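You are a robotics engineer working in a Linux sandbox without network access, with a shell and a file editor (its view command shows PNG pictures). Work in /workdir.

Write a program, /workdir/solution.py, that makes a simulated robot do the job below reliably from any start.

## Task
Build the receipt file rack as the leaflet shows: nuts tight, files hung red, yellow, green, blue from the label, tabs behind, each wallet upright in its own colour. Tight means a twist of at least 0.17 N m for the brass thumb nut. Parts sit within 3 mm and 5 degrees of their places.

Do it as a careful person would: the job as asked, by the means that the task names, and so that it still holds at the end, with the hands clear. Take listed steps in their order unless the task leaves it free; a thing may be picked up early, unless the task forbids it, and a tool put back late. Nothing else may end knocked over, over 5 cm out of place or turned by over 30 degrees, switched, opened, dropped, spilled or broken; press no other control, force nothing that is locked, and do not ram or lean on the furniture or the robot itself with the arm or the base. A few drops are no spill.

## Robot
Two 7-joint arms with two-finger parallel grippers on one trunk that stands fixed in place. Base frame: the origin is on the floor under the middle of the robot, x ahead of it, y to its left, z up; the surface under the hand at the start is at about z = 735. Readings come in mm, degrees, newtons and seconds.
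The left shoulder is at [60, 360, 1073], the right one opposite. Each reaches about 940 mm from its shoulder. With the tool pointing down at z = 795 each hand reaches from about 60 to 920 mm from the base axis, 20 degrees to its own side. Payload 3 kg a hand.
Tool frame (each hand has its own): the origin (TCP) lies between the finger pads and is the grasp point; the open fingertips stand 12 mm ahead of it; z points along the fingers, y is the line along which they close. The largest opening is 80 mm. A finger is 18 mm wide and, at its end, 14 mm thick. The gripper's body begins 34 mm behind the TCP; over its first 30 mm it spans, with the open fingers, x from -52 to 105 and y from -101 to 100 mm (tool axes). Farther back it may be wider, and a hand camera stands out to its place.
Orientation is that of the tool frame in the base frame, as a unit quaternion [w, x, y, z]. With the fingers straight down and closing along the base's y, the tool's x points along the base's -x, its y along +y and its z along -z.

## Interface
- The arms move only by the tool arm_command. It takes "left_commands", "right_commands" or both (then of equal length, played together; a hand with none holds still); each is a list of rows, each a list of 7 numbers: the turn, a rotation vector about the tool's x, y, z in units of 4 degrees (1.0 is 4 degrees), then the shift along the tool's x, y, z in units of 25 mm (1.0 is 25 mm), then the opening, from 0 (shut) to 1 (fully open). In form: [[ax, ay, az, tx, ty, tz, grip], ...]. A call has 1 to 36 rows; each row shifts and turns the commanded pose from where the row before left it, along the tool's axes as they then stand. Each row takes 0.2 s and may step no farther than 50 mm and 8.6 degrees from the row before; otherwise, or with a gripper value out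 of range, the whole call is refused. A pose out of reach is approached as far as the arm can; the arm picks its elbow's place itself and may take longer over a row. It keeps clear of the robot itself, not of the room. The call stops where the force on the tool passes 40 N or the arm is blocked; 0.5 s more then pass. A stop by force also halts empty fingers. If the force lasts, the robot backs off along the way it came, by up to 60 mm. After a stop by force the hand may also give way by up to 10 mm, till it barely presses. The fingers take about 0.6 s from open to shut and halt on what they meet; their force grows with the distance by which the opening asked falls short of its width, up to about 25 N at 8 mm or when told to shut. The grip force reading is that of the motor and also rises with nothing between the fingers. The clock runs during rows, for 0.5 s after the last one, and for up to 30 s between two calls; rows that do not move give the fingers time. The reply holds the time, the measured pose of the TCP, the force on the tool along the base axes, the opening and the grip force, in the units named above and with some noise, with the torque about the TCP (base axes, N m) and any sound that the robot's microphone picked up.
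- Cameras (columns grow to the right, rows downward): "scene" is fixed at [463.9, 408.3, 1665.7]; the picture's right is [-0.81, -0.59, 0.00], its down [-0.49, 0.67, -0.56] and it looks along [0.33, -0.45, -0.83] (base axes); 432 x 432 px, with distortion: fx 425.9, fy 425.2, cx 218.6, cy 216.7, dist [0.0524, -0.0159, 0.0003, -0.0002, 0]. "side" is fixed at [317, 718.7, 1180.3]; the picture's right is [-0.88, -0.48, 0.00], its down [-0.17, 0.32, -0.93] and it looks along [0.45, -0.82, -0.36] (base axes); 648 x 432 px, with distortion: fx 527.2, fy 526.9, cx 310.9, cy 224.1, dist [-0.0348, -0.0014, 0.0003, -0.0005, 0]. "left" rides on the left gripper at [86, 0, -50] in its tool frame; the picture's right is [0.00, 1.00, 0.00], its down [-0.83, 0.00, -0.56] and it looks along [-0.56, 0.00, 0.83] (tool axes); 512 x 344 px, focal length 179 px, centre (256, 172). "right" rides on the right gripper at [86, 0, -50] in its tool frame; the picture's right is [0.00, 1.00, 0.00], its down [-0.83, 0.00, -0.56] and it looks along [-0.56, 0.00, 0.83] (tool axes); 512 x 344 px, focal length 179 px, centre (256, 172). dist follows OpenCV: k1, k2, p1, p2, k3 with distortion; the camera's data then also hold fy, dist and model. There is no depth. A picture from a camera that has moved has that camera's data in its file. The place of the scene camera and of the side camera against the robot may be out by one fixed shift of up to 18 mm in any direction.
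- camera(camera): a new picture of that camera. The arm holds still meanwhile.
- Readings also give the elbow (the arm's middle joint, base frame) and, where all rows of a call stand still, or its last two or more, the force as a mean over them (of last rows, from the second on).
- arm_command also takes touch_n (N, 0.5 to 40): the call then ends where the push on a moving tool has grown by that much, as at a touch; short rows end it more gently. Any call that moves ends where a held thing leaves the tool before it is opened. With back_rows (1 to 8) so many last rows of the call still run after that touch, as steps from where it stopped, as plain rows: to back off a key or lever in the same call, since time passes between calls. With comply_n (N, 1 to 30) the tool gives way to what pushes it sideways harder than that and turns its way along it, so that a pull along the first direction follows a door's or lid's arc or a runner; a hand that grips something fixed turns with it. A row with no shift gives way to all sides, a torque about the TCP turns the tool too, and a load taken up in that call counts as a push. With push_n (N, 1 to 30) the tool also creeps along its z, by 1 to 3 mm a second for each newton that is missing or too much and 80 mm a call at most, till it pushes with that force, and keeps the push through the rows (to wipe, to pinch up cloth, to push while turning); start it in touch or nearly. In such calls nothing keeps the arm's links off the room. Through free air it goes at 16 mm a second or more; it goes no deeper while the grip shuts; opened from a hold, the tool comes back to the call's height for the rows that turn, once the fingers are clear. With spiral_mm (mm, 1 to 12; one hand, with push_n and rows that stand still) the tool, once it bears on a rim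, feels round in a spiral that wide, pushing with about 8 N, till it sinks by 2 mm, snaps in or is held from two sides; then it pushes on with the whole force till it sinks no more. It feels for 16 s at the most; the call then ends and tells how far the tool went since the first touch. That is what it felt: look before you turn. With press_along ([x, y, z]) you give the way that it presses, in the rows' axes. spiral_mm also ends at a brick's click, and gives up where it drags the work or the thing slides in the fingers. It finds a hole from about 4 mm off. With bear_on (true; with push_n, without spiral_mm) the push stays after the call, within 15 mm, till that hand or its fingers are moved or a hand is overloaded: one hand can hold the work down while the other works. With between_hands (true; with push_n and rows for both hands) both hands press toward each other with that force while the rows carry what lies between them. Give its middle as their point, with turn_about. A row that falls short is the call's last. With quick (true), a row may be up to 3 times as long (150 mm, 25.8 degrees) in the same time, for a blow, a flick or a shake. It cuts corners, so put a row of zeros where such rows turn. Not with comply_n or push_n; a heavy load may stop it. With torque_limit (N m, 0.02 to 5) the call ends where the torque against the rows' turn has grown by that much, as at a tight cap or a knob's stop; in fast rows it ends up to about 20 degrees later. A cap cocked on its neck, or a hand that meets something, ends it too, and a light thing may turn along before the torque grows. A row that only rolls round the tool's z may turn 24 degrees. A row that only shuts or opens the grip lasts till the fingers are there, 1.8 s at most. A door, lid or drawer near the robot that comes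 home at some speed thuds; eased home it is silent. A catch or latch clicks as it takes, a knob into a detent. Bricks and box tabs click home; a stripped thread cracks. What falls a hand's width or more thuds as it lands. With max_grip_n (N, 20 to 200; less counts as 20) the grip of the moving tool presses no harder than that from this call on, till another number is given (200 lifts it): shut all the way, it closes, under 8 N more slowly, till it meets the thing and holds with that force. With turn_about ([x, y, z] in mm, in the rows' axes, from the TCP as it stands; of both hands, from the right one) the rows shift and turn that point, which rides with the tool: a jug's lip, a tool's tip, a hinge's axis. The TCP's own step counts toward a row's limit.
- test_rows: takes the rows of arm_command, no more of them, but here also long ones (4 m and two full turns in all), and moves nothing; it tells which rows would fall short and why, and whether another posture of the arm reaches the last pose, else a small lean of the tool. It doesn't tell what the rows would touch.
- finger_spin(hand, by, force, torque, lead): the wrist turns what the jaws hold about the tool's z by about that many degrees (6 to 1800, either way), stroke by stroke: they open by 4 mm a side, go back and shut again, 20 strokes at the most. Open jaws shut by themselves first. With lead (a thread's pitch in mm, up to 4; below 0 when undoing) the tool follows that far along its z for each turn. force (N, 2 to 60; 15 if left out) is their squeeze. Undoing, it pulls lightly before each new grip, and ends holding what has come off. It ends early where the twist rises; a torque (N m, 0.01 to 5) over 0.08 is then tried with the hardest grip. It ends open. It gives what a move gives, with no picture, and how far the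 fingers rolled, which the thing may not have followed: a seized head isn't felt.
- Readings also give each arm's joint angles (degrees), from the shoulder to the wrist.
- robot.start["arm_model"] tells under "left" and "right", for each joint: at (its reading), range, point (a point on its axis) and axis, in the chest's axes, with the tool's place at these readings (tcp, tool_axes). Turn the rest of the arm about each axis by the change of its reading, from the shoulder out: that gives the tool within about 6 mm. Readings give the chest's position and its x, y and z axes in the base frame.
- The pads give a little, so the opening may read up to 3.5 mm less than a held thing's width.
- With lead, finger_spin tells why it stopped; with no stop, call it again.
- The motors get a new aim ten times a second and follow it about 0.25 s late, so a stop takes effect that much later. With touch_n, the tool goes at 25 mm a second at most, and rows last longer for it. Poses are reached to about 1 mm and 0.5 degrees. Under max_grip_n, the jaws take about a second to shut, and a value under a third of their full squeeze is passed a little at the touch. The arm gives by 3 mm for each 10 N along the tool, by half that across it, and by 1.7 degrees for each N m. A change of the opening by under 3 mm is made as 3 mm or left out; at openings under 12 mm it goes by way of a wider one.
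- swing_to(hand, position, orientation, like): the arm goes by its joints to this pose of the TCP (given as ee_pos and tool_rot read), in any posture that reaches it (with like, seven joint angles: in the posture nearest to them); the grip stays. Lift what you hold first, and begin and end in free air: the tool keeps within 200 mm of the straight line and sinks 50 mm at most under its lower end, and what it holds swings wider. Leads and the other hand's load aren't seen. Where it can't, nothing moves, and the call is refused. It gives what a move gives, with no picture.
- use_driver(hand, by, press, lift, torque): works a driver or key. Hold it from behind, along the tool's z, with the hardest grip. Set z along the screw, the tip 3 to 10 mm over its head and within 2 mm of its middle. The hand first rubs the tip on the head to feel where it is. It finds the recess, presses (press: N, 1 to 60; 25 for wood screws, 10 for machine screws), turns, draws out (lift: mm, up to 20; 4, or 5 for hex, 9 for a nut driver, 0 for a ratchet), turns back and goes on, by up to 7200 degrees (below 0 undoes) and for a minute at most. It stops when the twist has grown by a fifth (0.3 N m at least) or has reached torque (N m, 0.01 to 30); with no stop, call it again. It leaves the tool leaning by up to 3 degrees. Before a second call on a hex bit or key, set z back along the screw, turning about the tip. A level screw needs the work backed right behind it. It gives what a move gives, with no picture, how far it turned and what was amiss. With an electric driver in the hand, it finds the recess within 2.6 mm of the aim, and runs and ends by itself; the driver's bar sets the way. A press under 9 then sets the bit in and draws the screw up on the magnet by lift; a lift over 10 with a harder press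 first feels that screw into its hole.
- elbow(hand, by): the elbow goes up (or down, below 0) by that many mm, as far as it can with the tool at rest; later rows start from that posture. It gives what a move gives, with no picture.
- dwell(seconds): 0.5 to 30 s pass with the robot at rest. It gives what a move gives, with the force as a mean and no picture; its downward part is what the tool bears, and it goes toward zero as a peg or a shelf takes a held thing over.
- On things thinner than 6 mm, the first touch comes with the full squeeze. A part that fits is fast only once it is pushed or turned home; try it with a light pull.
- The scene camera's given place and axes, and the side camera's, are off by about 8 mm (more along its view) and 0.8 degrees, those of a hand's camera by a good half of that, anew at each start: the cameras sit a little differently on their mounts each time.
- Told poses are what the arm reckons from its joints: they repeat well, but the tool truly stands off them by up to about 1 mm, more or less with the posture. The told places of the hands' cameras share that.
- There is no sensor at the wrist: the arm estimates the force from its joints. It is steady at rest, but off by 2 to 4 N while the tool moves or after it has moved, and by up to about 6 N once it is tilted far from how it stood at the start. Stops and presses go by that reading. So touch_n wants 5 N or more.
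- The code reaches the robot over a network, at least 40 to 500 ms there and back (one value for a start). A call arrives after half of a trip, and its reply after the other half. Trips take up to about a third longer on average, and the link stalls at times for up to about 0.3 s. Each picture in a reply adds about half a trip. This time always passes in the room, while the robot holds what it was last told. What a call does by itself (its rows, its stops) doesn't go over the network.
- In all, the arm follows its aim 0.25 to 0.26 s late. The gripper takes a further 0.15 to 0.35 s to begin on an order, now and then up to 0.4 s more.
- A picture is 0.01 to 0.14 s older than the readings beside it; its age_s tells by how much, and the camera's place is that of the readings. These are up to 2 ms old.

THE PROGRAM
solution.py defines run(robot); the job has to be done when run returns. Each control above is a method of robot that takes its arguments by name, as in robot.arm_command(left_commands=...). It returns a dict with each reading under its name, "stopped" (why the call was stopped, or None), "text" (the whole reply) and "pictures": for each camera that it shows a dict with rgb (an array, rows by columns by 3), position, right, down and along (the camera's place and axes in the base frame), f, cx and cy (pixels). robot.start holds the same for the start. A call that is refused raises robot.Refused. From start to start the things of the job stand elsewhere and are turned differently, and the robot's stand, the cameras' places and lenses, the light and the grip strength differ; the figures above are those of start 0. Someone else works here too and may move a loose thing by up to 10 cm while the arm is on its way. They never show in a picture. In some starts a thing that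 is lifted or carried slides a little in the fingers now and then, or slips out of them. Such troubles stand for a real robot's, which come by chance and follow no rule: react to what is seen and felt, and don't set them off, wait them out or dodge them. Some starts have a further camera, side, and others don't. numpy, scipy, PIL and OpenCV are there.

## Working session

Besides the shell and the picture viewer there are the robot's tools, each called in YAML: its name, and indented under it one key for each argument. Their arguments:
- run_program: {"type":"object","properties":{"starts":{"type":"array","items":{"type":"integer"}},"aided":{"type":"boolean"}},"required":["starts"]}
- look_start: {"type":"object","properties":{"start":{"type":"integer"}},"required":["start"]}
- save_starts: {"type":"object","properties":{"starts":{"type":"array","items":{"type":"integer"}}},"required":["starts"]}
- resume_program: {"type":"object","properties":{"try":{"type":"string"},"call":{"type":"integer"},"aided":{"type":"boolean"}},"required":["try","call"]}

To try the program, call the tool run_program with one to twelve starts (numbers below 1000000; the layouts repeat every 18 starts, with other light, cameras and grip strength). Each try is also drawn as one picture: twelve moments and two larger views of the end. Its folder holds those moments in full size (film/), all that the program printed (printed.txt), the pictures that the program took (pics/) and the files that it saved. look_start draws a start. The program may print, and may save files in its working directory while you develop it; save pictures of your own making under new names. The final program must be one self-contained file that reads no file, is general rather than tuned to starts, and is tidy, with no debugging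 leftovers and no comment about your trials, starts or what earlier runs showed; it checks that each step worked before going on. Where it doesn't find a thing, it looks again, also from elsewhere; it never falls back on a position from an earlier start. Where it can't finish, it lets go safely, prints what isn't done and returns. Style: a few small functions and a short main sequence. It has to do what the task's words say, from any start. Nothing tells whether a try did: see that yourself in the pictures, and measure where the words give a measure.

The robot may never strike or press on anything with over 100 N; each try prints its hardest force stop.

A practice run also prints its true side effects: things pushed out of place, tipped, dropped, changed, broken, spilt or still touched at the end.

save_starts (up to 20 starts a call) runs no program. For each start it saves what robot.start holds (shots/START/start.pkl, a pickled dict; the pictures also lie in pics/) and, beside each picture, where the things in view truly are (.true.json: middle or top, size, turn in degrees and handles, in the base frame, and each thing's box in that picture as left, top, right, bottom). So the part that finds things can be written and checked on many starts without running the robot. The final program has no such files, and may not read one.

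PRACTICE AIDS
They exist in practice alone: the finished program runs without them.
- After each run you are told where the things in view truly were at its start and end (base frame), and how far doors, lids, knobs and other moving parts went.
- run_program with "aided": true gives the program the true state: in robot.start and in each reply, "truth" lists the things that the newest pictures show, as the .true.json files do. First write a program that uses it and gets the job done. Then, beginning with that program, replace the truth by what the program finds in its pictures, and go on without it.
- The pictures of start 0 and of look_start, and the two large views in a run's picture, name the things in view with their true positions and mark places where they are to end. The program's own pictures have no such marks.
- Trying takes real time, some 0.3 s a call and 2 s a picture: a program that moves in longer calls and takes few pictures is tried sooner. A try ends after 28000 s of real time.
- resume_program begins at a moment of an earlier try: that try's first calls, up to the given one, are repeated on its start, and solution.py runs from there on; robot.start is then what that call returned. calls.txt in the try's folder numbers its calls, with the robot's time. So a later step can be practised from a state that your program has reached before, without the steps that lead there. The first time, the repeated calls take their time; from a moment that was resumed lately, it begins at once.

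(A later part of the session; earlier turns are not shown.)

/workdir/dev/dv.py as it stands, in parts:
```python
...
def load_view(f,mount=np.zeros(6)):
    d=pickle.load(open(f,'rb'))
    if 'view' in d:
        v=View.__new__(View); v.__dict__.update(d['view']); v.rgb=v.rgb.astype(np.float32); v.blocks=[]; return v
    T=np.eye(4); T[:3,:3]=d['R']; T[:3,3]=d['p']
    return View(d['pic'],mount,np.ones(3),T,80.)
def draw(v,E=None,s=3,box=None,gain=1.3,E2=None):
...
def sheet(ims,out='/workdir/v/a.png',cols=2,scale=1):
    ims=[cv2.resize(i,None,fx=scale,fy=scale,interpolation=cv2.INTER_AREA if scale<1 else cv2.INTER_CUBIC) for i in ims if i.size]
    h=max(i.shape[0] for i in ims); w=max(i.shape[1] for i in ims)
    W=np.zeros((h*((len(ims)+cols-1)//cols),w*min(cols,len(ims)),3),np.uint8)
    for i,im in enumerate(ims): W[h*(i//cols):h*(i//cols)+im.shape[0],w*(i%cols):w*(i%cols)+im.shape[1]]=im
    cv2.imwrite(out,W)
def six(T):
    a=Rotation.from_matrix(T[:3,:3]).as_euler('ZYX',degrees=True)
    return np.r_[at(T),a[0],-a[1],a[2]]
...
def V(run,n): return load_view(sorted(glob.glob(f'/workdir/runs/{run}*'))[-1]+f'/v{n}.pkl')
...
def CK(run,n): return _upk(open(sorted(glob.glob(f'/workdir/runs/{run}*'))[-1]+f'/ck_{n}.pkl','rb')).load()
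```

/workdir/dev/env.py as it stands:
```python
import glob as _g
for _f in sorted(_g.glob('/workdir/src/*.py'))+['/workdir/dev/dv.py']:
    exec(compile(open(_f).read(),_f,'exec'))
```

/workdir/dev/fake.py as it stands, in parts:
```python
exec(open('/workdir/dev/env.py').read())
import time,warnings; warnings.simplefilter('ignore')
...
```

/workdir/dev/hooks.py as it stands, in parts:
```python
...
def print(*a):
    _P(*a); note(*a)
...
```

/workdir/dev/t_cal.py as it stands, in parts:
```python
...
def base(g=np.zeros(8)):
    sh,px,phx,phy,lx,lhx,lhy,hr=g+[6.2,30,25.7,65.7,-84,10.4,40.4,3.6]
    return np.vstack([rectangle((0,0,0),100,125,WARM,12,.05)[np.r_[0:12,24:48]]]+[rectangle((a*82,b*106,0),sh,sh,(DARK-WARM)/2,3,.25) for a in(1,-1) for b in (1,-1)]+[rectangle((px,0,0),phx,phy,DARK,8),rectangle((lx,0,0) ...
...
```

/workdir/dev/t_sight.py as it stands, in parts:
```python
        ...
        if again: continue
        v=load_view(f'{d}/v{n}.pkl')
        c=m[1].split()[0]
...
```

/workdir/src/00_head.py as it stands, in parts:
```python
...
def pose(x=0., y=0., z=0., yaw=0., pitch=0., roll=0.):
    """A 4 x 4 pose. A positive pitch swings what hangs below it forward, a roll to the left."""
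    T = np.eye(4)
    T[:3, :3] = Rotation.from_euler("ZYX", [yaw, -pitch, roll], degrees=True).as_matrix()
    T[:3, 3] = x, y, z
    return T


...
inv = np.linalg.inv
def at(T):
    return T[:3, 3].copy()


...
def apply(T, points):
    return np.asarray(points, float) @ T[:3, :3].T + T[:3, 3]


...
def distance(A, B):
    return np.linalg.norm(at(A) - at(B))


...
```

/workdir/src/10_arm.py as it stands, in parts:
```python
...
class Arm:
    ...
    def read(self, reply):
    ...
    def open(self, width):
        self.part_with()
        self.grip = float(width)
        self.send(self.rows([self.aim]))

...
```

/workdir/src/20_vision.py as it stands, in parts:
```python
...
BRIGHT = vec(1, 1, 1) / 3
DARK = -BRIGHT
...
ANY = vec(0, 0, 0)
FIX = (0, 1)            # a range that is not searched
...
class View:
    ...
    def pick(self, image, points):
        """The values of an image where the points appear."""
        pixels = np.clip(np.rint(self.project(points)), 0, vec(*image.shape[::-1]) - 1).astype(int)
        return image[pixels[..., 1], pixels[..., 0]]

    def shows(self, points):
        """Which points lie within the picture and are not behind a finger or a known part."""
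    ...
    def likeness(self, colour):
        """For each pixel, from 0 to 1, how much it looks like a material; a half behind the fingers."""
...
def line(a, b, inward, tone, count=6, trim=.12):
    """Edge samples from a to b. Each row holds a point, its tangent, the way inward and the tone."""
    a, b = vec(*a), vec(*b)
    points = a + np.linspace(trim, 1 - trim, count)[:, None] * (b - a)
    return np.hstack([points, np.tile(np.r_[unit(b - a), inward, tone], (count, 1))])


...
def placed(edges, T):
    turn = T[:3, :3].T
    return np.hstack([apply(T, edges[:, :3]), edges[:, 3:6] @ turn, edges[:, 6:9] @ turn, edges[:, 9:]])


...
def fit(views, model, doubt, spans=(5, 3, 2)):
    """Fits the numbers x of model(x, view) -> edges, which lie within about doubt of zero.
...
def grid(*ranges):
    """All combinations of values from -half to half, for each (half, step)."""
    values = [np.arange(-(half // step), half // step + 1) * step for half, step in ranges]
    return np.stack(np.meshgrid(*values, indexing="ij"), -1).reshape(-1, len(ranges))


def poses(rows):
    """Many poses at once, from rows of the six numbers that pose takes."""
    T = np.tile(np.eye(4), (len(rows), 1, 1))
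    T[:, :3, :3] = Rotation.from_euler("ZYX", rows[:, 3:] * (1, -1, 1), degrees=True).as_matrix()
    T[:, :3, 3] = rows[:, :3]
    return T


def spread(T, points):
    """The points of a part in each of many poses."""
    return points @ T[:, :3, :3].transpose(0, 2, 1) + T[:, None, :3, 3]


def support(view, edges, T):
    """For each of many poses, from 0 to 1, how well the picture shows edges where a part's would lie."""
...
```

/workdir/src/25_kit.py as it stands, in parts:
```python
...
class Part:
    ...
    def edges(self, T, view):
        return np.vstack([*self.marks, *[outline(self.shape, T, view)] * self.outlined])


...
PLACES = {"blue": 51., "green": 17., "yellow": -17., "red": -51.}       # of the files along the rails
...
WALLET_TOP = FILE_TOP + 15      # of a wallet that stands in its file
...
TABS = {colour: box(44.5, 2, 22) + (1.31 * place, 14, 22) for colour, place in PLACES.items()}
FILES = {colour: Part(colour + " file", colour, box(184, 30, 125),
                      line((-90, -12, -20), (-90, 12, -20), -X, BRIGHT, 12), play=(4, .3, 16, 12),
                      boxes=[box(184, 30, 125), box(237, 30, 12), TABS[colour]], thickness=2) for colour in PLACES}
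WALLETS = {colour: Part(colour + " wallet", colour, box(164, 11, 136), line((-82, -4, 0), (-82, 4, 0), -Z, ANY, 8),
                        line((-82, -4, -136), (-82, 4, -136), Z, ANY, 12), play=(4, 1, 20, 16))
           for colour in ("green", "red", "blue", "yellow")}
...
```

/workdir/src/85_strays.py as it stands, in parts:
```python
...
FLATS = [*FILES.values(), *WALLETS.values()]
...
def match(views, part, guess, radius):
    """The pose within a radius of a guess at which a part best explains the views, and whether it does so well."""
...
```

```bash
cd /workdir; cat > /tmp/w3.py <<'E'
exec(open('/workdir/dev/env.py').read())
import re,warnings; warnings.simplefilter('ignore')
from multiprocessing import Pool
cv2.setNumThreads(1)
C=[]
for f in sorted(glob.glob('/workdir/runs/0[67]*/log.txt')):
    L=open(f).read().split('\n')
    for i,l in enumerate(L):
        m=re.match(r'\[(\d+)\] locate (\w+) wallet (\d+) \[(.*?)\] (\S+) (\S+)',l)
        if m and int(m[1])>200:
            x=np.array(m[4].split(),float)
            s=[k for k in L[i:i+4] if 'sight' in k]
            if os.path.exists(f[:-7]+f'v{m[3]}.pkl'): C.append((f[:-7],m[3],m[2],x,s[0][s[0].find(' [')+1:] if s else ''))
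def job(c):
    r,n,col,x,s=c; v=load_view(r+f'v{n}.pkl'); p=WALLETS[col]; T0=pose(*x)
    like=v.likeness(col)
    Ts=T0@poses(grid((16,.5),*5*[FIX]))
    ends=lambda reach: v.pick(like,spread(Ts,np.vstack([grid(FIX,(3,1),FIX)+e for e in ((reach,0,0),(-reach,0,-136))]))).mean(1)
    sc=sum(ends(82-d)-ends(82+d) for d in (1,2,3,4))
    T=Ts[np.argmax(sc)]; e=p.edges(T,v)
    y,share=fit([v],lambda x,_:placed(e,T@pose(x[0],x[1],0,x[2])),(3,3,3),(3,2,1.5))
    return r[14:],n,x[0],T[0,3],(T@pose(y[0],y[1],0,y[2]))[0,3],share,sc.max()/4,s
with Pool(2) as P: R=P.map(job,C)
print(len(R))
for r in R:
    if abs(r[2]-810.7)>2 or abs(r[4]-810.7)>2 or abs(r[3]-810.7)>2.5: print(r[0],r[1],np.round(r[2:-1],2),r[-1])
E
time python3 /tmp/w3.py
```

```text
234
062_start106/ 845 [809.66 808.16 809.66   0.79   0.66] [ 0.42 -0.04  0.43  0.02  0.16  0.17] 0.89
062_start106/ 873 [810.22 807.72 810.22   0.85   0.75] [ 0.58  0.19 -1.29 -0.   -0.    0.17] 0.79
062_start106/ 903 [810.09 807.59 810.08   0.86   0.73] [ 0.73  0.32 -0.1  -0.02  0.15  0.03] 0.9
062_start107/ 917 [807.79 809.79 809.48   0.81   0.54] [ 0.18 -1.21  1.53  0.03  0.55  0.28] 0.9
062_start108/ 951 [811.29 807.79 811.26   0.82   0.62] [ 0.5  -0.31  0.34  0.02  0.36  0.01] 0.87
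062_start108/ 1021 [615.94 615.23 615.91   0.72   0.6 ] [ 0.07 -0.21  1.31  0.01  1.24  0.03] 0.81
062_start111/ 877 [808.11 810.11 811.38   0.93   0.59] [ 1.09 -0.69  0.23  0.01  0.73  0.03] 0.87
068_start112/ 956 [806.76 810.76 811.57   0.76   0.55] [-0.26  0.39  2.39 -0.01  2.62 -0.16] 0.7
068_start113/ 834 [812.68 812.18 812.7    0.85   0.63] [ 2.34 -0.3  -0.37  0.01 -0.39  0.07] 0.84
068_start113/ 862 [812.97 811.47 812.95   0.87   0.73] [-0.03 -0.63 -1.03  0.02  0.69  0.36] 0.84
068_start113/ 921 [812.75 811.75 812.75   0.88   0.67] [-0.39 -0.62  0.07  0.01 -0.08  0.26] 0.89
068_start115/ 1079 [808.4  809.4  808.41   0.75   0.59] [ -1.71   0.02 -20.49  -0.    -0.62  -0.11] 0.78
068_start117/ 973 [810.75 807.25 809.18   0.8    0.62] [ 0.   -0.29 -0.4   0.02 -0.36  0.21] 0.87
068_start118/ 903 [808.5  809.   810.41   0.85   0.71] [  4.44  -0.26 -26.81   0.02  -7.    -0.03] 0.89
068_start119/ 1129 [810.37 806.87 810.38   0.85   0.6 ] 
068_start119/ 1255 [615.46 615.11 615.39   0.87   0.78] [ 0.32  0.34  0.8  -0.01  0.03  0.14] 0.9
068_start119/ 1313 [810.34 807.34 810.32   0.83   0.63] [ 0.49  0.19  0.27 -0.    0.09  0.16] 0.86
068_start120/ 776 [808.95 807.45 808.94   0.77   0.82] [ 0.52  0.06  0.77 -0.01  0.27  0.23] 0.89
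069_start115/ 1131 [808.22 808.72 808.25   0.71   0.68] [ 3.01  0.3  -0.2  -0.01  0.02  0.02] 0.86
069_start115/ 1160 [808.41 809.41 810.55   0.82   0.7 ] [ 4.8   0.12 -2.17 -0.01 -1.3  -0.01] 0.84
069_start122/ 849 [803.41 809.41 810.54   0.86   0.79] [ 5.96  0.03 -1.08 -0.    0.03 -0.03] 0.87
069_start125/ 837 [810.19 805.69 805.97   0.78   0.54] [ 0.54 -0.1   0.36  0.02  0.02  0.21] 0.83
069_start130/ 824 [743.25 743.25 743.24   0.83   0.82] [ 0.03  0.55  2.08 -0.01  0.04  0.02] 0.86
069_start131/ 1003 [616.44 615.7  616.44   0.62   0.75] [ 0.46 -0.74 -0.96  0.01 -0.52  0.14] 0.87
069_start131/ 1182 [617.15 616.65 617.15   0.73   0.83] [  3.07  -0.25 -26.09   0.01  -4.25  -0.1 ] 0.7
072_start133/ 817 [810.33 807.83 810.3    0.81   0.74] [ 1.88 -0.61 -2.51  0.01 -0.67  0.32] 0.84
072_start134/ 1131 [811.17 807.67 811.16   0.83   0.62] [ 0.84  0.14  0.29 -0.    0.25  0.08] 0.83
072_start134/ 1159 [822.58 809.58 811.16   0.76   0.87] [-5.02 -0.49 -2.49  0.01 -2.58 -0.04] 0.83
072_start135/ 815 [811.12 807.62 809.48   0.8    0.65] [ 0.07 -0.83 -1.09  0.03 -0.29  0.27] 0.89
072_start138/ 959 [737.11 737.11 737.11   0.85   0.56] [ 0.37 -0.56 -1.41  0.01 -0.44  0.04] 0.84
072_start140/ 929 [617.25 616.89 617.24   0.68   0.79] [ 0.52 -0.79 -0.56  0.03  0.11  0.09] 0.84
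072_start143/ 1055 [617.49 617.49 617.49   0.78   0.71] [ 0.77 -0.15  0.8   0.01  0.63  0.15] 0.9
072_start144/ 842 [809.16 808.16 809.17   0.87   0.95] [ 0.95  0.86  0.48 -0.04  0.36  0.07] 0.92
079_start145/ 969 [615.35 615.01 615.36   0.71   0.6 ] 
079_start145/ 999 [609.84 611.22 609.95   0.73   0.53] [ 1.1   0.54 -0.02 -0.02  0.85  0.04] 0.9
079_start146/ 972 [816.31 809.81 810.33   0.68   0.67] [ 0.55  2.83 -3.5   1.7  -3.98  0.24] 0.74
079_start148/ 1040 [808.16 810.16 810.98   0.75   0.54] [ 0.3  -0.41 -0.84  0.01  0.12  0.21] 0.83
079_start149/ 830 [811.58 807.58 810.09   0.76   0.55] [ 0.46 -0.49 -1.59  0.01  0.07  0.11] 0.89
079_start156/ 839 [823.27 810.27 811.19   0.88   0.85] [ 1.33 -0.9  -6.27  0.01 -7.15  0.42] 0.67
real	0m5.557s
user	0m8.475s
sys	0m1.995s
```

```bash
cd /workdir; cat dev/hooks.py; cat src/10_arm.py | sed -n 60,260p
```

```text
# ---- dev hooks
import traceback, time as _time
RESUME=None; AT=None; FIRST=None; LAST=None; VERBOSE=False; STOPLEN=60
def experiment(job): pass
def before(job,i,step): pass
CALLS=[0]; _LOG=open('log.txt','w'); _P=print; _ELB=open('elbow.txt','w')
def note(*a):
    _P(f'[{CALLS[0]}]',*[np.round(x,2) if isinstance(x,(float,np.floating,np.ndarray)) else x for x in a],file=_LOG,flush=True)
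def print(*a):
    _P(*a); note(*a)
class Counted:
    def __init__(s,r): s._r=r; s.start=r.start; s.Refused=r.Refused; s.last=r.start; s.truth={}
    def __getattr__(s,n):
        f=getattr(s._r,n)
        def g(**k):
            CALLS[0]+=1
            s.last=f(**k); return s.last
        return g
_send=Arm.send; DROP=[None,'']
def _logged(self,rows,**o):
    aim=self.aim
    if DROP[0] is not None and self.holding and not o and (DROP[1] in self.job.part.name):
        k=int(DROP[0]); DROP[0]-=len(rows)
        if k<len(rows) and k<34:
            DROP[0]=None; note('INJECT',self.job.part.name,k,len(rows))
            cut=[list(r) for r in rows[:k+3]]; cut+=[[0]*7 for _ in range(k+3-len(cut))]
            for r in cut[k:k+2]: r[6]=min(1,(self.holding+10)/80)
            self.robot.arm_command(**{self.name+'_commands':cut}); rows=[[0]*7]+rows[k+3:]
            try: _send(self,rows[:1])
            except Trouble: self.aim=self.tool; raise
        else: DROP[0]=max(0,DROP[0])
    try: return _send(self,rows,**o)
    finally:
        r=self.robot.last
        print_=_P; print_(CALLS[0],self.name[0],six(self.tool@DOWN).round(0),'elbow',np.round(r[self.name+'_elbow']),'j',np.round(r[self.name+'_joint angles']),file=_ELB,flush=True)
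        if VERBOSE or o or r['stopped']:
            note(' ',self.name[0],len(rows),' '.join(f'{k}={v}' for k,v in o.items() if k!='press_along'),'at',at(self.tool),'err',at(self.tool)-at(aim),turn_of(self.tool@inv(aim)).round(1),'f',self.force,'t',self.torque,'w',self.width,(r['stopped'] or '').replace('the force on the tool changed by as much as was asked','TOUCH').replace('stopped in ','')[:STOPLEN])
        extra=[l for l in r['text'].split('\n') if l.strip() and not l.startswith(('time_s','left_','right_','chest','left joints','right joints','stops so far','hardest press')) and l[:40] not in (r['stopped'] or '')]
        if extra: note('   TEXT',' | '.join(extra)[:400])
Arm.send=_logged
_look=Arm.look
def _kept(self,*a,**k):
    v=_look(self,*a,**k); v.call=CALLS[0]
    d=dict(v.__dict__); d['rgb']=d['rgb'].astype(np.float16)
    pickle.dump(dict(view=d,truth=self.robot.last.get('truth')),open(f'v{CALLS[0]}.pkl','wb'))
    return v
Arm.look=_kept
def report(job):
    note('  where',' <- '.join(f'{f.name}:{f.lineno}' for f in traceback.extract_tb(sys.exc_info()[2])[::-1][:7]))
    try:
        for a in (job.left,job.right): note('REPORT',a.name,six(a.tool@DOWN).round(0),a.holding)
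        r=job.robot.camera(camera='scene'); cv2.imwrite(f'scene{CALLS[0]}.png',r['pictures']['scene']['rgb'][...,::-1])
        pickle.dump(r.get('truth'),open(f'truth{CALLS[0]}.pkl','wb'))
        if job.part is not None: note('TRUTH',[(t['centre'],t['yaw'],t['tilt']) for t in r.get('truth') or [] if all(w in t['name'] for w in job.part.name.split())])
    except Exception as e: note('report failed',repr(e))
def save(job,name):
    job.right.send(job.right.rows([job.right.aim]))
    st=dict(calls=CALLS[0],job={k:v for k,v in job.__dict__.items() if k not in('robot','left','right')},
            arms={h:{k:v for k,v in getattr(job,h).__dict__.items() if k not in('robot','job','view')} for h in('left','right')})
    _pk(open(f'ck_{name}.pkl','wb')).dump(st); note('== checkpoint',name,'call',CALLS[0],'t',job.robot.last['time_s'])
def run(robot):
    robot=Counted(robot)
    if RESUME:
        st=_upk(open('/workdir/runs/'+RESUME+'.pkl','rb')).load(); CALLS[0]=st['calls']
        job=Job.__new__(Job); job.__dict__.update(st['job']); job.robot=robot
        for h in('left','right'):
            a=Arm.__new__(Arm); a.__dict__.update(st['arms'][h]); a.robot=robot; a.job=job; a.joints=robot.start[h+'_joint angles']; setattr(job,h,a)
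        if AT:
            CALLS[0]=AT
            for a in (job.left,job.right): a.read(robot.start); a.aim=a.tool; a.grip=a.width; a.holding=False
    else: job=Job(robot)
    try:
        S=steps(job)
        if FIRST!='-':
            for i in range(FIRST or 0,len(S) if LAST is None else LAST+1):
                before(job,i,S[i])
                if i>18 and not any(p is FILES[S[i][1].colour] for p,_ in job.fitted): continue
                if not attempt(job,*S[i]):
                    print('NOT DONE',S[i][0])
                    if i<15: break
                    withdraw(job); job.stock.append((job.part,job.loose))
                save(job,str(i))
            if LAST is None: withdraw(job)
        experiment(job)
    except Exception as e:
        note(' <- '.join(f'{f.name}:{f.lineno}' for f in traceback.extract_tb(e.__traceback__)[::-1][:6])); print('FAILED',repr(e)); report(job)
    save(job,'end')
            short = "short by" in reply["text"]
            if reply["stopped"] or short:
                self.aim = self.tool
            if self.holding and (self.width < self.holding / 3 or "left the tool" in str(reply["stopped"])):
                self.part_with()
                note("LOST", self.job.part.name, six(self.job.loose), self.width, "after", self.robot.last["time_s"] - self.since, at(self.tool) - self.whence)  #dev
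                raise Trouble(f"the {self.job.part.name} slipped out of the fingers")
            if short:
                raise Trouble(f"the {self.name} arm cannot reach that far")
            if reply["stopped"]:
                return True
        return False

    def glide(self, *targets, step=40., turn=8.):
        """Commands a path. A turn of the hand swings the elbow out, so that is lifted when it nears the wall."""
        rows = self.rows(targets, step, turn)
        while rows:
            swings = np.cumsum([10 * np.linalg.norm(row[:3]) for row in rows])
            count = max(1, np.sum(swings < self.job.elbow_room(self)))
            if self.send(rows[:count]):
                raise Trouble(f"the {self.name} hand met something on its way")
            if self.job.elbow_room(self) < 40:
                self.read(self.robot.elbow(hand=self.name, by=150))
                note("elbow", self.elbow, self.joints, at(self.tool), self.robot.last["text"][-200:])  #dev
            rows = rows[count:]

    def move(self, *targets, step=40., turn=8., within=3.):
        """Goes along a path that ends in free air, and makes up for what the hand is off at the end."""
        self.glide(*targets, step=step, turn=turn)
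        error = inv(self.aim) @ self.tool
        if max(np.linalg.norm(at(error)), 2.5 * np.linalg.norm(turn_of(error))) > within:
            self.aim = self.tool
            self.glide(targets[-1])

    def swing(self, target, like=(0, -20, 0, 145, 0, 55, 0)):
        """Goes to a pose by the joints, and leaves them in a given posture."""
        x, y, z, w = Rotation.from_matrix(target[:3, :3]).as_quat().tolist()
        self.read(self.robot.swing_to(hand=self.name, position=(at(target) + self.bias).tolist(),
                                      orientation=[w, x, y, z], like=list(like)))
        self.aim = self.tool
        note("swing", self.name, at(self.tool) - at(target), angle(self.tool, target), self.joints)  #dev

    def feel(self, target, force=5., step=3.):
        """Moves slowly and tells whether the hand touched something."""
        start = self.aim
        touched = self.send(self.rows([target], step), touch_n=force)
        if touched:
            way = at(target) - at(start)
            self.aim = blend(start, target, (at(self.tool) - at(start)) @ way / (way @ way + 1e-9))
        return touched

    def meets(self, target, force=5., step=3.):
        """Like feel, but a touch has to be borne out by a second one, as the force is noisy while the arm moves."""
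        return self.feel(target, force, step) and self.feel(target, force, step)

    def press(self, target, force, way=-Z, step=4., **options):
        """Moves while it pushes one way with a force."""
        along = (way @ self.aim[:3, :3]).tolist()
        self.send(self.rows(4 * [target], step), push_n=force, press_along=along, **options)
        self.aim = moved(self.aim, way * ((at(self.tool) - at(self.aim)) @ way))

    def part_with(self):
        """Notes where the held part leaves the fingers."""
        if self.holding:
            self.job.loose, self.holding = self.tool @ self.load, False

    def open(self, width):
        self.part_with()
        self.grip = float(width)
        self.send(self.rows([self.aim]))

    def shut(self, thickness, grip):
        """Takes hold of a part of about that thickness, with the hand at grip in the part's frame."""
        self.open(0)
        if not max(thickness - 4, .3) < self.width < thickness + 2.5:
            raise Trouble(f"the grip closed to {self.width} mm on a part of {thickness:.0f} mm")
        self.holding, self.load = self.width, inv(grip)
        self.since, self.whence = self.robot.last["time_s"], at(self.tool)  #dev

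    def look(self):
        self.send(self.rows([self.aim]))
        picture = self.robot.camera(camera=self.name)["pictures"][self.name]
        picture["position"] = picture["position"] - self.bias
        self.view = View(picture, self.mount, self.white, self.tool, self.width)
        return self.view
```

```bash
cd /workdir; cat > /tmp/w4.py <<'E'
exec(open('/workdir/dev/env.py').read())
import re,warnings; warnings.simplefilter('ignore')
cv2.setNumThreads(1)
R=[]; ims=[]
for f in sorted(glob.glob('/workdir/runs/07[29]*/log.txt')):
    run=f[14:-8]; L=open(f).read().split('\n')
    for i,l in enumerate(L):
        m=re.match(r'\[(\d+)\] filed (\d+) (\S+)',l); k=m and re.match(r'.*checkpoint (\d+)',L[i+1])
        if not k: continue
        st=CK(run,int(k[1]))['job']; v=V(run,m[2]); base=st['base']; part,seat=st['fitted'][-1]
        v.blocks=[(b,base@T) for p,T in st['fitted'] if p in FILES.values() for b in (p.shape,TABS[p.colour])]
        v.blocks+=[(p.shape,base@T) for p,T in st['fitted'][:-1] if p in WALLETS.values()]
        nom=pose(PLACES[part.colour],0,WALLET_TOP,90)
        T=base@seat
        e=np.vstack([*(line((x,5.5,-1),(x,5.5,-13),-X*x,ANY,8) for x in(-82,82)),*(line((x,-5,0),(x,5,0),-X*x,ANY,4) for x in(-82,82)),line((-80,-5.5,0),(80,-5.5,0),-Z,ANY,16)])
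        x,share=fit([v],lambda x,_:placed(e,T@pose(x[0],x[1],0,x[2])),(3,3,1),(7,5,3,2))
        U=T@pose(x[0],x[1],0,x[2]); d=six(inv(base)@U)[:4]-six(nom)[:4]
        print(run,part.colour[:3],d[[0,1,3]].round(1),round(share,2),v.shows(placed(e,U)[:,:3]).sum(),(six(seat)[:2]-six(nom)[:2]).round(1))
        if run[-3:] in('146','148'): ims.append(draw(v,placed(e,U),s=2,box=20,gain=1.5))
sheet(ims,cols=2)
E
time python3 /tmp/w4.py
```

```text
072_start133 gre [-0.1 -0.7  0.8] 0.42 40 [-0.2 -0. ]
072_start133 red [ 1.1  1.5 -0.7] 0.48 40 [ 0.  -0.1]
072_start133 blu [ 0.1 -1.5  0.8] 0.5 38 [-0.5 -0.4]
072_start133 yel [-2.7  0.7  0.3] 0.96 25 [-0.3 -0.3]
072_start134 gre [1.  0.6 0.6] 0.35 40 [-0.6  0.9]
072_start134 red [ 0.4  0.7 -0.4] 0.4 40 [-0.5 -0. ]
072_start134 blu [ 0.8 -1.8  1.5] 0.53 38 [-0.1  0.1]
072_start134 yel [-1.1  2.5 -0.1] 0.85 27 [0.3 1. ]
072_start135 gre [ 1.2 -0.7 -0.8] 0.4 40 [-0.1 -0.4]
072_start135 red [ 0.7 -1.   0.8] 0.5 40 [-0.6 -0.3]
072_start135 blu [ 1.3  0.2 -0.8] 0.49 39 [-0.4 -0.8]
072_start135 yel [-1.   1.7 -0.1] 0.93 28 [-0.1  0.2]
072_start136 gre [ 1.2  0.9 -1.8] 0.57 40 [-0.3 -0.7]
072_start136 red [ 0.5 -0.2  1.5] 0.55 40 [-0.2  0.1]
072_start136 blu [ 1.6 -1.4  0.3] 0.45 40 [-0.1 -0.6]
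072_start136 yel [-1.6  1.   0.3] 0.85 27 [-0.2 -0.1]
072_start137 gre [ 2.5  0.5 -1.5] 0.57 40 [-0.1 -0.2]
072_start137 red [ 1.4 -1.2  0.8] 0.4 40 [-0.3 -0.4]
072_start137 blu [1.5 0.1 0.6] 0.36 39 [ 0.1 -0.5]
072_start137 yel [-0.9  2.3 -0. ] 0.89 27 [0.2 0.2]
072_start138 gre [ 0.  -1.1  0.8] 0.4 40 [0.1 0.3]
072_start138 red [ 0.4 -0.6  0.7] 0.5 40 [-0.2 -0. ]
072_start138 blu [ 1.2 -0.8  0.3] 0.5 40 [-0.1 -0.5]
072_start138 yel [0.3 1.1 0.3] 0.8 30 [0.2 0.6]
072_start139 gre [ 1.9  1.7 -1.8] 0.6 40 [-0.  0.]
072_start139 red [ 1.7  2.  -2. ] 0.52 40 [-0.2  0.1]
072_start139 blu [ 2.6 -1.   1.3] 0.49 39 [-0.4  0.2]
072_start139 yel [-2.   2.6  0.2] 0.96 26 [-0.2 -0.6]
072_start140 gre [ 2.2 -0.4  0.2] 0.4 40 [-0.1  0.7]
072_start140 red [ 0.6 -1.2  1.1] 0.55 40 [-0.1 -0.5]
072_start140 blu [ 0.6 -0.8  0.5] 0.44 39 [-0.2 -0.7]
072_start140 yel [-1.   1.5  0.6] 0.96 28 [-0.4  0.4]
072_start141 gre [ 0.8 -0.2 -1. ] 0.57 40 [-0.  -0.4]
072_start141 red [ 0.8  0.6 -1.2] 0.5 40 [-0.3 -0. ]
072_start141 blu [1.  0.5 0.6] 0.5 40 [-0.3  0.1]
072_start141 yel [-2.   2.5  0.4] 0.89 28 [-0.1  0.5]
072_start142 gre [ 1.1 -0.3 -1. ] 0.48 40 [-0.2 -0.3]
072_start142 blu [ 0.6 -1.8  1.3] 0.58 38 [-0.3 -0.2]
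072_start142 yel [ 1.4 -2.1  1. ] 0.57 40 [-0.5 -0.9]
072_start143 gre [ 1.4  1.2 -1.5] 0.57 40 [-0.3  0.5]
072_start143 red [ 1.6 -1.7  1. ] 0.5 40 [-0.3 -0.2]
072_start143 blu [ 1.3 -0.7 -0.2] 0.45 40 [-0.3 -0.3]
072_start143 yel [0.  1.  0.1] 0.83 30 [-0.1 -0.2]
072_start144 gre [ 1.7  1.3 -2.1] 0.55 40 [-0.1 -0.2]
072_start144 red [ 1.6 -0.7  1. ] 0.65 40 [-0.4  0.2]
072_start144 blu [ 2.4 -1.2  0.4] 0.42 40 [-0.4  0. ]
072_start144 yel [-1.4  1.8 -0.4] 0.85 27 [-0.3 -0.2]
079_start145 gre [ 0.7  0.5 -1.2] 0.4 40 [-0.2 -0.1]
079_start145 red [ 1.1  1.3 -0.4] 0.38 40 [-0.3  0.2]
079_start145 blu [ 1.2 -0.3  0.6] 0.45 40 [-0.4  0.2]
079_start145 yel [-2.5  1.9  0.3] 0.86 28 [-0.5  0.6]
079_start146 gre [ 4.5 -1.1 -0.3] 0.75 40 [-0.5  0.1]
079_start146 red [ 2.  -1.3  1.2] 0.45 40 [-0.4  0.1]
079_start146 blu [ 0.5  1.5 -0.9] 0.42 38 [-0.3 -0.3]
079_start146 yel [-4.1  1.9  0.3] 0.78 23 [ 0.1 -0.3]
079_start147 gre [ 1.  -0.3 -1.3] 0.48 40 [-0.2 -0.5]
079_start147 red [ 1.3 -1.4  0.8] 0.55 40 [ 0.2 -0.4]
079_start147 blu [ 1.2 -1.9  0.5] 0.45 40 [ 0.1 -0.5]
079_start147 yel [-1.2  2.  -0.2] 0.9 29 [-0.4 -0.1]
079_start148 gre [ 1.1 -0.2  0.2] 0.45 40 [-0.4 -0.1]
079_start148 red [ 2.  -0.3 -0.5] 0.4 40 [-0.4  0.2]
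079_start148 blu [1.1 4.  0. ] 0.3 40 [-0.1 -0.1]
079_start148 yel [-1.2  1.8  0.1] 0.79 29 [-0.2 -0. ]
079_start149 gre [ 2.4 -1.1  0.2] 0.55 40 [0.1 0.2]
079_start149 red [ 0.1 -0.1 -0.8] 0.52 40 [-0.6 -0.1]
079_start149 blu [ 1.1 -0.3  0.1] 0.5 40 [-0.1 -0.4]
079_start149 yel [-1.2  1.  -0. ] 0.86 29 [-0.4 -0.9]
079_start150 gre [ 2.3  0.4 -0.6] 0.55 40 [-0.3  0.4]
079_start150 red [ 2.5  0.5 -0.7] 0.78 40 [-0.3  0.1]
079_start150 blu [ 0.6 -2.   0.5] 0.41 39 [-0.2 -0.5]
079_start150 yel [ 0.9  0.  -0.4] 0.86 29 [-0.3 -0.5]
079_start151 gre [ 1.2  0.4 -1.4] 0.5 40 [-0.  -0.4]
079_start151 red [ 0.5 -0.6  0.6] 0.48 40 [-0.4  0.6]
079_start151 blu [ 0.7  0.2 -0.5] 0.44 39 [-0.5 -0.4]
079_start151 yel [-1.8  1.7  0.3] 0.93 28 [-0.3 -0.2]
079_start152 gre [ 1.3  1.3 -1.3] 0.5 40 [-0.4  0.4]
079_start152 red [-0.3 -0.9  1.2] 0.6 40 [-0.5 -0. ]
079_start152 blu [ 1.1  1.  -0.4] 0.42 38 [-0.1  0.1]
079_start152 yel [-2.   1.3  0.4] 0.96 26 [-0.4 -0. ]
079_start154 gre [ 1.  -0.4  0.1] 0.4 40 [-0.4 -0.3]
079_start154 red [ 1.6  1.4 -1.9] 0.52 40 [-0.6  0.2]
079_start154 blu [ 2.2 -0.7  0.6] 0.48 40 [ 0.1 -0.5]
079_start154 yel [-1.5  3.3  0.2] 0.93 28 [-0.3  0.2]
079_start155 gre [ 2.9 -1.  -0.6] 0.3 40 [-0.3  0. ]
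079_start155 red [ 1.6 -0.9  1.1] 0.48 40 [-0.5 -0.3]
079_start155 blu [1.5 0.9 0.8] 0.52 40 [-0.5 -0.1]
079_start155 yel [-3.   1.6  0.5] 0.93 27 [-0.5 -0.5]
079_start156 gre [ 1.7 -0.  -1. ] 0.55 40 [-0.2 -0.1]
079_start156 red [ 2.1  1.8 -0.4] 0.52 40 [-0.1  0.1]
079_start156 blu [ 1.5 -0.4 -0.5] 0.39 38 [-0.1 -0.4]
079_start156 yel [-1.5  1.3  0.4] 0.88 26 [-0.  -0.3]
real	0m1.392s
user	0m1.430s
sys	0m0.106s
```

View /workdir/v/a.png

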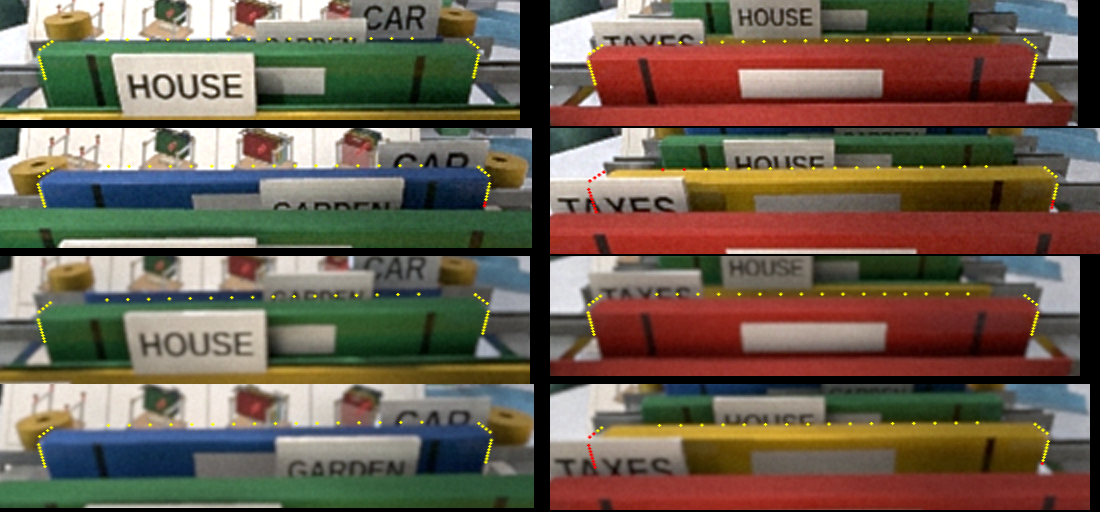

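```bash
cd /workdir; cat > /tmp/w4.py <<'E'
exec(open('/workdir/dev/env.py').read())
import re,warnings; warnings.simplefilter('ignore')
cv2.setNumThreads(1)
D=[]
for f in sorted(glob.glob('/workdir/runs/07[29]*/log.txt')+glob.glob('/workdir/runs/06[89]*/log.txt')):
    run=f[14:-8]; L=open(f).read().split('\n')
    for i,l in enumerate(L):
        m=re.match(r'\[(\d+)\] filed (\d+) (\S+)',l); k=m and re.match(r'.*checkpoint (\d+)',L[i+1])
        if not k: continue
        st=CK(run,int(k[1]))['job']; v=V(run,m[2]); base=st['base']; part,seat=st['fitted'][-1]
        v.blocks=[(b,base@T) for p,T in st['fitted'] for b in p.boxes if p is not part and p in FLATS]
        D.append((run,v,base,part,seat))
def ev(h,w,yy,show=False):
    out={c:[] for c in PLACES}
    for run,v,base,part,seat in D:
        T=base@seat
        e=np.vstack([*(line((x,yy,-3),(x,yy,-13),-X*x,ANY,10) for x in(-w,w)),line((-80,-5.5,-h),(80,-5.5,-h),-Z,ANY,12)])
        x,share=fit([v],lambda x,_:placed(e,T@pose(*x)),(3,3),(7,5,3,2))
        U=T@pose(*x); d=at(inv(base)@U)[:2]-(PLACES[part.colour],0)
        out[part.colour].append(np.r_[d,share])
        if show and np.hypot(*d)>2: print(run,part.colour,d.round(1),round(share,2))
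    print(h,w,yy,*[f'{c}: {np.median(o,0).round(2)} {np.std(o,0)[:2].round(2)}' for c,o in out.items()])
for h in (0.5,1,1.5): 
  for w in (82,81.5): ev(h,w,5)
ev(1,81.5,5,True)
E
time python3 /tmp/w4.py
```

```text
0.5 82 5 blue: [ 0.94 -0.26  0.7 ] [0.92 1.34] green: [ 0.77 -0.41  0.66] [0.82 0.98] yellow: [-0.16  1.05  0.94] [1.13 0.9 ] red: [ 0.65 -0.01  0.8 ] [0.77 0.64]
0.5 81.5 5 blue: [ 0.2  -0.31  0.85] [0.91 1.33] green: [ 0.12 -0.45  0.78] [0.81 0.97] yellow: [-0.13  0.49  0.91] [1.12 0.87] red: [ 0.01 -0.02  0.94] [0.76 0.64]
1 82 5 blue: [ 0.96 -0.3   0.9 ] [0.9  1.35] green: [ 0.85 -0.46  0.83] [0.82 0.95] yellow: [0.98 0.21 0.9 ] [1.13 0.93] red: [ 0.73 -0.    0.94] [0.76 0.64]
1 81.5 5 blue: [ 0.32 -0.39  0.91] [0.88 1.34] green: [ 0.15 -0.48  0.84] [0.78 0.97] yellow: [ 0.92 -0.29  0.9 ] [1.13 0.91] red: [ 0.22 -0.05  0.92] [0.77 0.63]
1.5 82 5 blue: [ 1.08 -0.38  0.88] [0.89 1.36] green: [ 0.91 -0.43  0.81] [0.81 0.95] yellow: [ 1.98 -0.6   0.91] [1.14 0.88] red: [ 0.77 -0.03  0.88] [0.76 0.65]
1.5 81.5 5 blue: [ 0.39 -0.41  0.84] [0.89 1.35] green: [ 0.26 -0.48  0.63] [0.82 0.96] yellow: [ 1.96 -1.09  0.91] [1.15 0.88] red: [ 0.2  -0.05  0.78] [0.77 0.64]
068_start112 green [ 2.5 -0.9] 0.88
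068_start112 blue [ 2.7 -1.2] 0.87
068_start113 red [ 2.2 -1.1] 0.56
068_start113 blue [3.6 5. ] 0.7
068_start114 blue [ 0.1 -2.6] 0.3
068_start116 yellow [2.7 0.6] 0.95
068_start120 yellow [ 0.2 -2.2] 1.0
068_start121 blue [0.6 2.3] 0.93
068_start121 yellow [3.9 0.9] 0.82
068_start123 red [ 2.3 -0.9] 0.84
069_start115 green [-0.9  4. ] 0.53
069_start115 yellow [ 2.9 -0.4] 1.0
069_start122 green [ 1.6 -1.3] 0.94
069_start124 yellow [ 1.6 -1.6] 0.86
069_start129 green [-0.9 -2.1] 0.91
069_start131 yellow [ 0.9 -2.4] 1.0
072_start138 yellow [ 2.4 -0.2] 0.86
072_start143 yellow [ 2.  -1.2] 0.86
079_start146 yellow [-1.8  1.1] 0.89
079_start148 blue [0.6 3.5] 0.88
079_start150 yellow [ 3.  -2.8] 0.77
1 81.5 5 blue: [ 0.32 -0.39  0.91] [0.88 1.34] green: [ 0.15 -0.48  0.84] [0.78 0.97] yellow: [ 0.92 -0.29  0.9 ] [1.13 0.91] red: [ 0.22 -0.05  0.92] [0.77 0.63]
real	0m7.191s
user	0m6.994s
sys	0m0.328s
```

```bash
cd /workdir; cat > /tmp/w5.py <<'E'
exec(open('/tmp/w4.py').read().split('def ev')[0])
rng=np.random.default_rng(0)
def E(lab,band,h=.6,w=81.5):
    e=[*(line((x,5,-3),(x,5,-13),-X*x,ANY,10) for x in(-w,w)),line((-80,-5.5,-h),(80,-5.5,-h),-Z,ANY,12)]
    if lab: e+=[line((x,5.5,-6),(x,5.5,-14),-X*x,BRIGHT,8) for x in(-lab,lab)]
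    if band: e+=[line((x+d,5.5,-4),(x+d,5.5,-14),-X*d,DARK,5) for x in(-band,band) for d in (-1.7,1.7)]
    return np.vstack(e)
def meas(v,T,e):
    Ts=T@poses(grid((10,1),(6,1),*4*[FIX]))
    T=Ts[np.argmax(support(v,e[v.shows(apply(T,e[:,:3]))],Ts))]
    x,share=fit([v],lambda x,_:placed(e,T@pose(*x)),(3,3),(3,2,1.5))
    return T@pose(*x),share
def ev(e,show=False):
    out={c:[] for c in PLACES}; bad=0
    for run,v,base,part,seat in D:
        U,share=meas(v,base@seat,e); U2,_=meas(v,base@seat@pose(rng.uniform(-7,7),rng.uniform(-3,3)),e)
        bad+=distance(U,U2)>1
        d=at(inv(base)@U)[:2]-(PLACES[part.colour],0)
        out[part.colour].append(np.r_[d,share])
        if show and (np.hypot(*d)>2 or distance(U,U2)>1 or run[-3:]=='146'): print(run,part.colour,d.round(1),round(share,2),round(distance(U,U2),1))
    print(bad,*[f'{c}: {np.median(o,0).round(2)} {np.std(o,0)[:2].round(2)}' for c,o in out.items()])
if __name__=='__main__':
  for lab,band in ((0,0),(25,0),(26,0),(27,0),(26,60),(26,61),(26,62),(0,61)): print(lab,band,end=' '); ev(E(lab,band))
  ims=[]
  for run,v,base,part,seat in D:
    if run[-3:] in('146','148'): e=E(26,61); ims.append(draw(v,placed(e,meas(v,base@seat,e)[0]),s=3,box=12,gain=1.5))
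  sheet(ims,cols=2)
E
time python3 /tmp/w5.py
```

```text
0 0 18 blue: [ 0.16 -0.37  0.91] [1.33 1.57] green: [ 0.15 -0.5   0.88] [1.57 1.63] yellow: [0.05 0.36 0.91] [1.15 0.89] red: [ 0.03 -0.03  0.94] [0.76 0.64]
25 0 27 blue: [0.01 0.24 0.75] [1.31 1.89] green: [ 0.12 -0.67  0.69] [1.24 0.78] yellow: [-0.28  0.71  0.68] [1.16 1.11] red: [ 0.03 -0.05  0.65] [0.88 0.63]
26 0 2 blue: [0.02 0.08 0.82] [1.12 1.66] green: [ 0.09 -0.64  0.88] [0.84 0.87] yellow: [-0.05  0.28  0.8 ] [1.1  0.85] red: [-0.08 -0.07  0.77] [0.76 0.66]
27 0 1 blue: [ 0.17 -0.42  0.88] [1.23 1.56] green: [ 0.21 -0.3   0.79] [1.17 0.96] yellow: [0.34 0.16 0.8 ] [1.2  0.85] red: [ 0.1  -0.08  0.85] [0.75 0.65]
26 60 8 blue: [-0.43  0.28  0.7 ] [1.4 1.7] green: [-0.46 -0.58  0.72] [0.83 0.92] yellow: [-0.08 -0.2   0.74] [1.16 0.73] red: [-0.91 -0.07  0.65] [0.88 0.67]
26 61 1 blue: [ 0.3  -0.19  0.85] [1.45 1.62] green: [ 0.36 -0.41  0.88] [0.92 0.89] yellow: [-0.    0.41  0.83] [1.07 0.8 ] red: [0.07 0.   0.83] [0.77 0.63]
26 62 3 blue: [ 0.22 -0.31  0.59] [1.51 1.67] green: [ 0.84 -0.79  0.65] [1.16 0.89] yellow: [-0.04  0.56  0.68] [1.08 0.89] red: [-0.01 -0.11  0.54] [0.78 0.65]
0 61 2 blue: [ 0.31 -0.22  0.91] [1.48 1.61] green: [ 0.41 -0.38  0.89] [0.9  0.89] yellow: [0.02 0.31 0.96] [1.15 0.8 ] red: [0.1  0.02 0.96] [0.76 0.62]
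real	0m24.086s
user	0m23.925s
sys	0m0.223s
```

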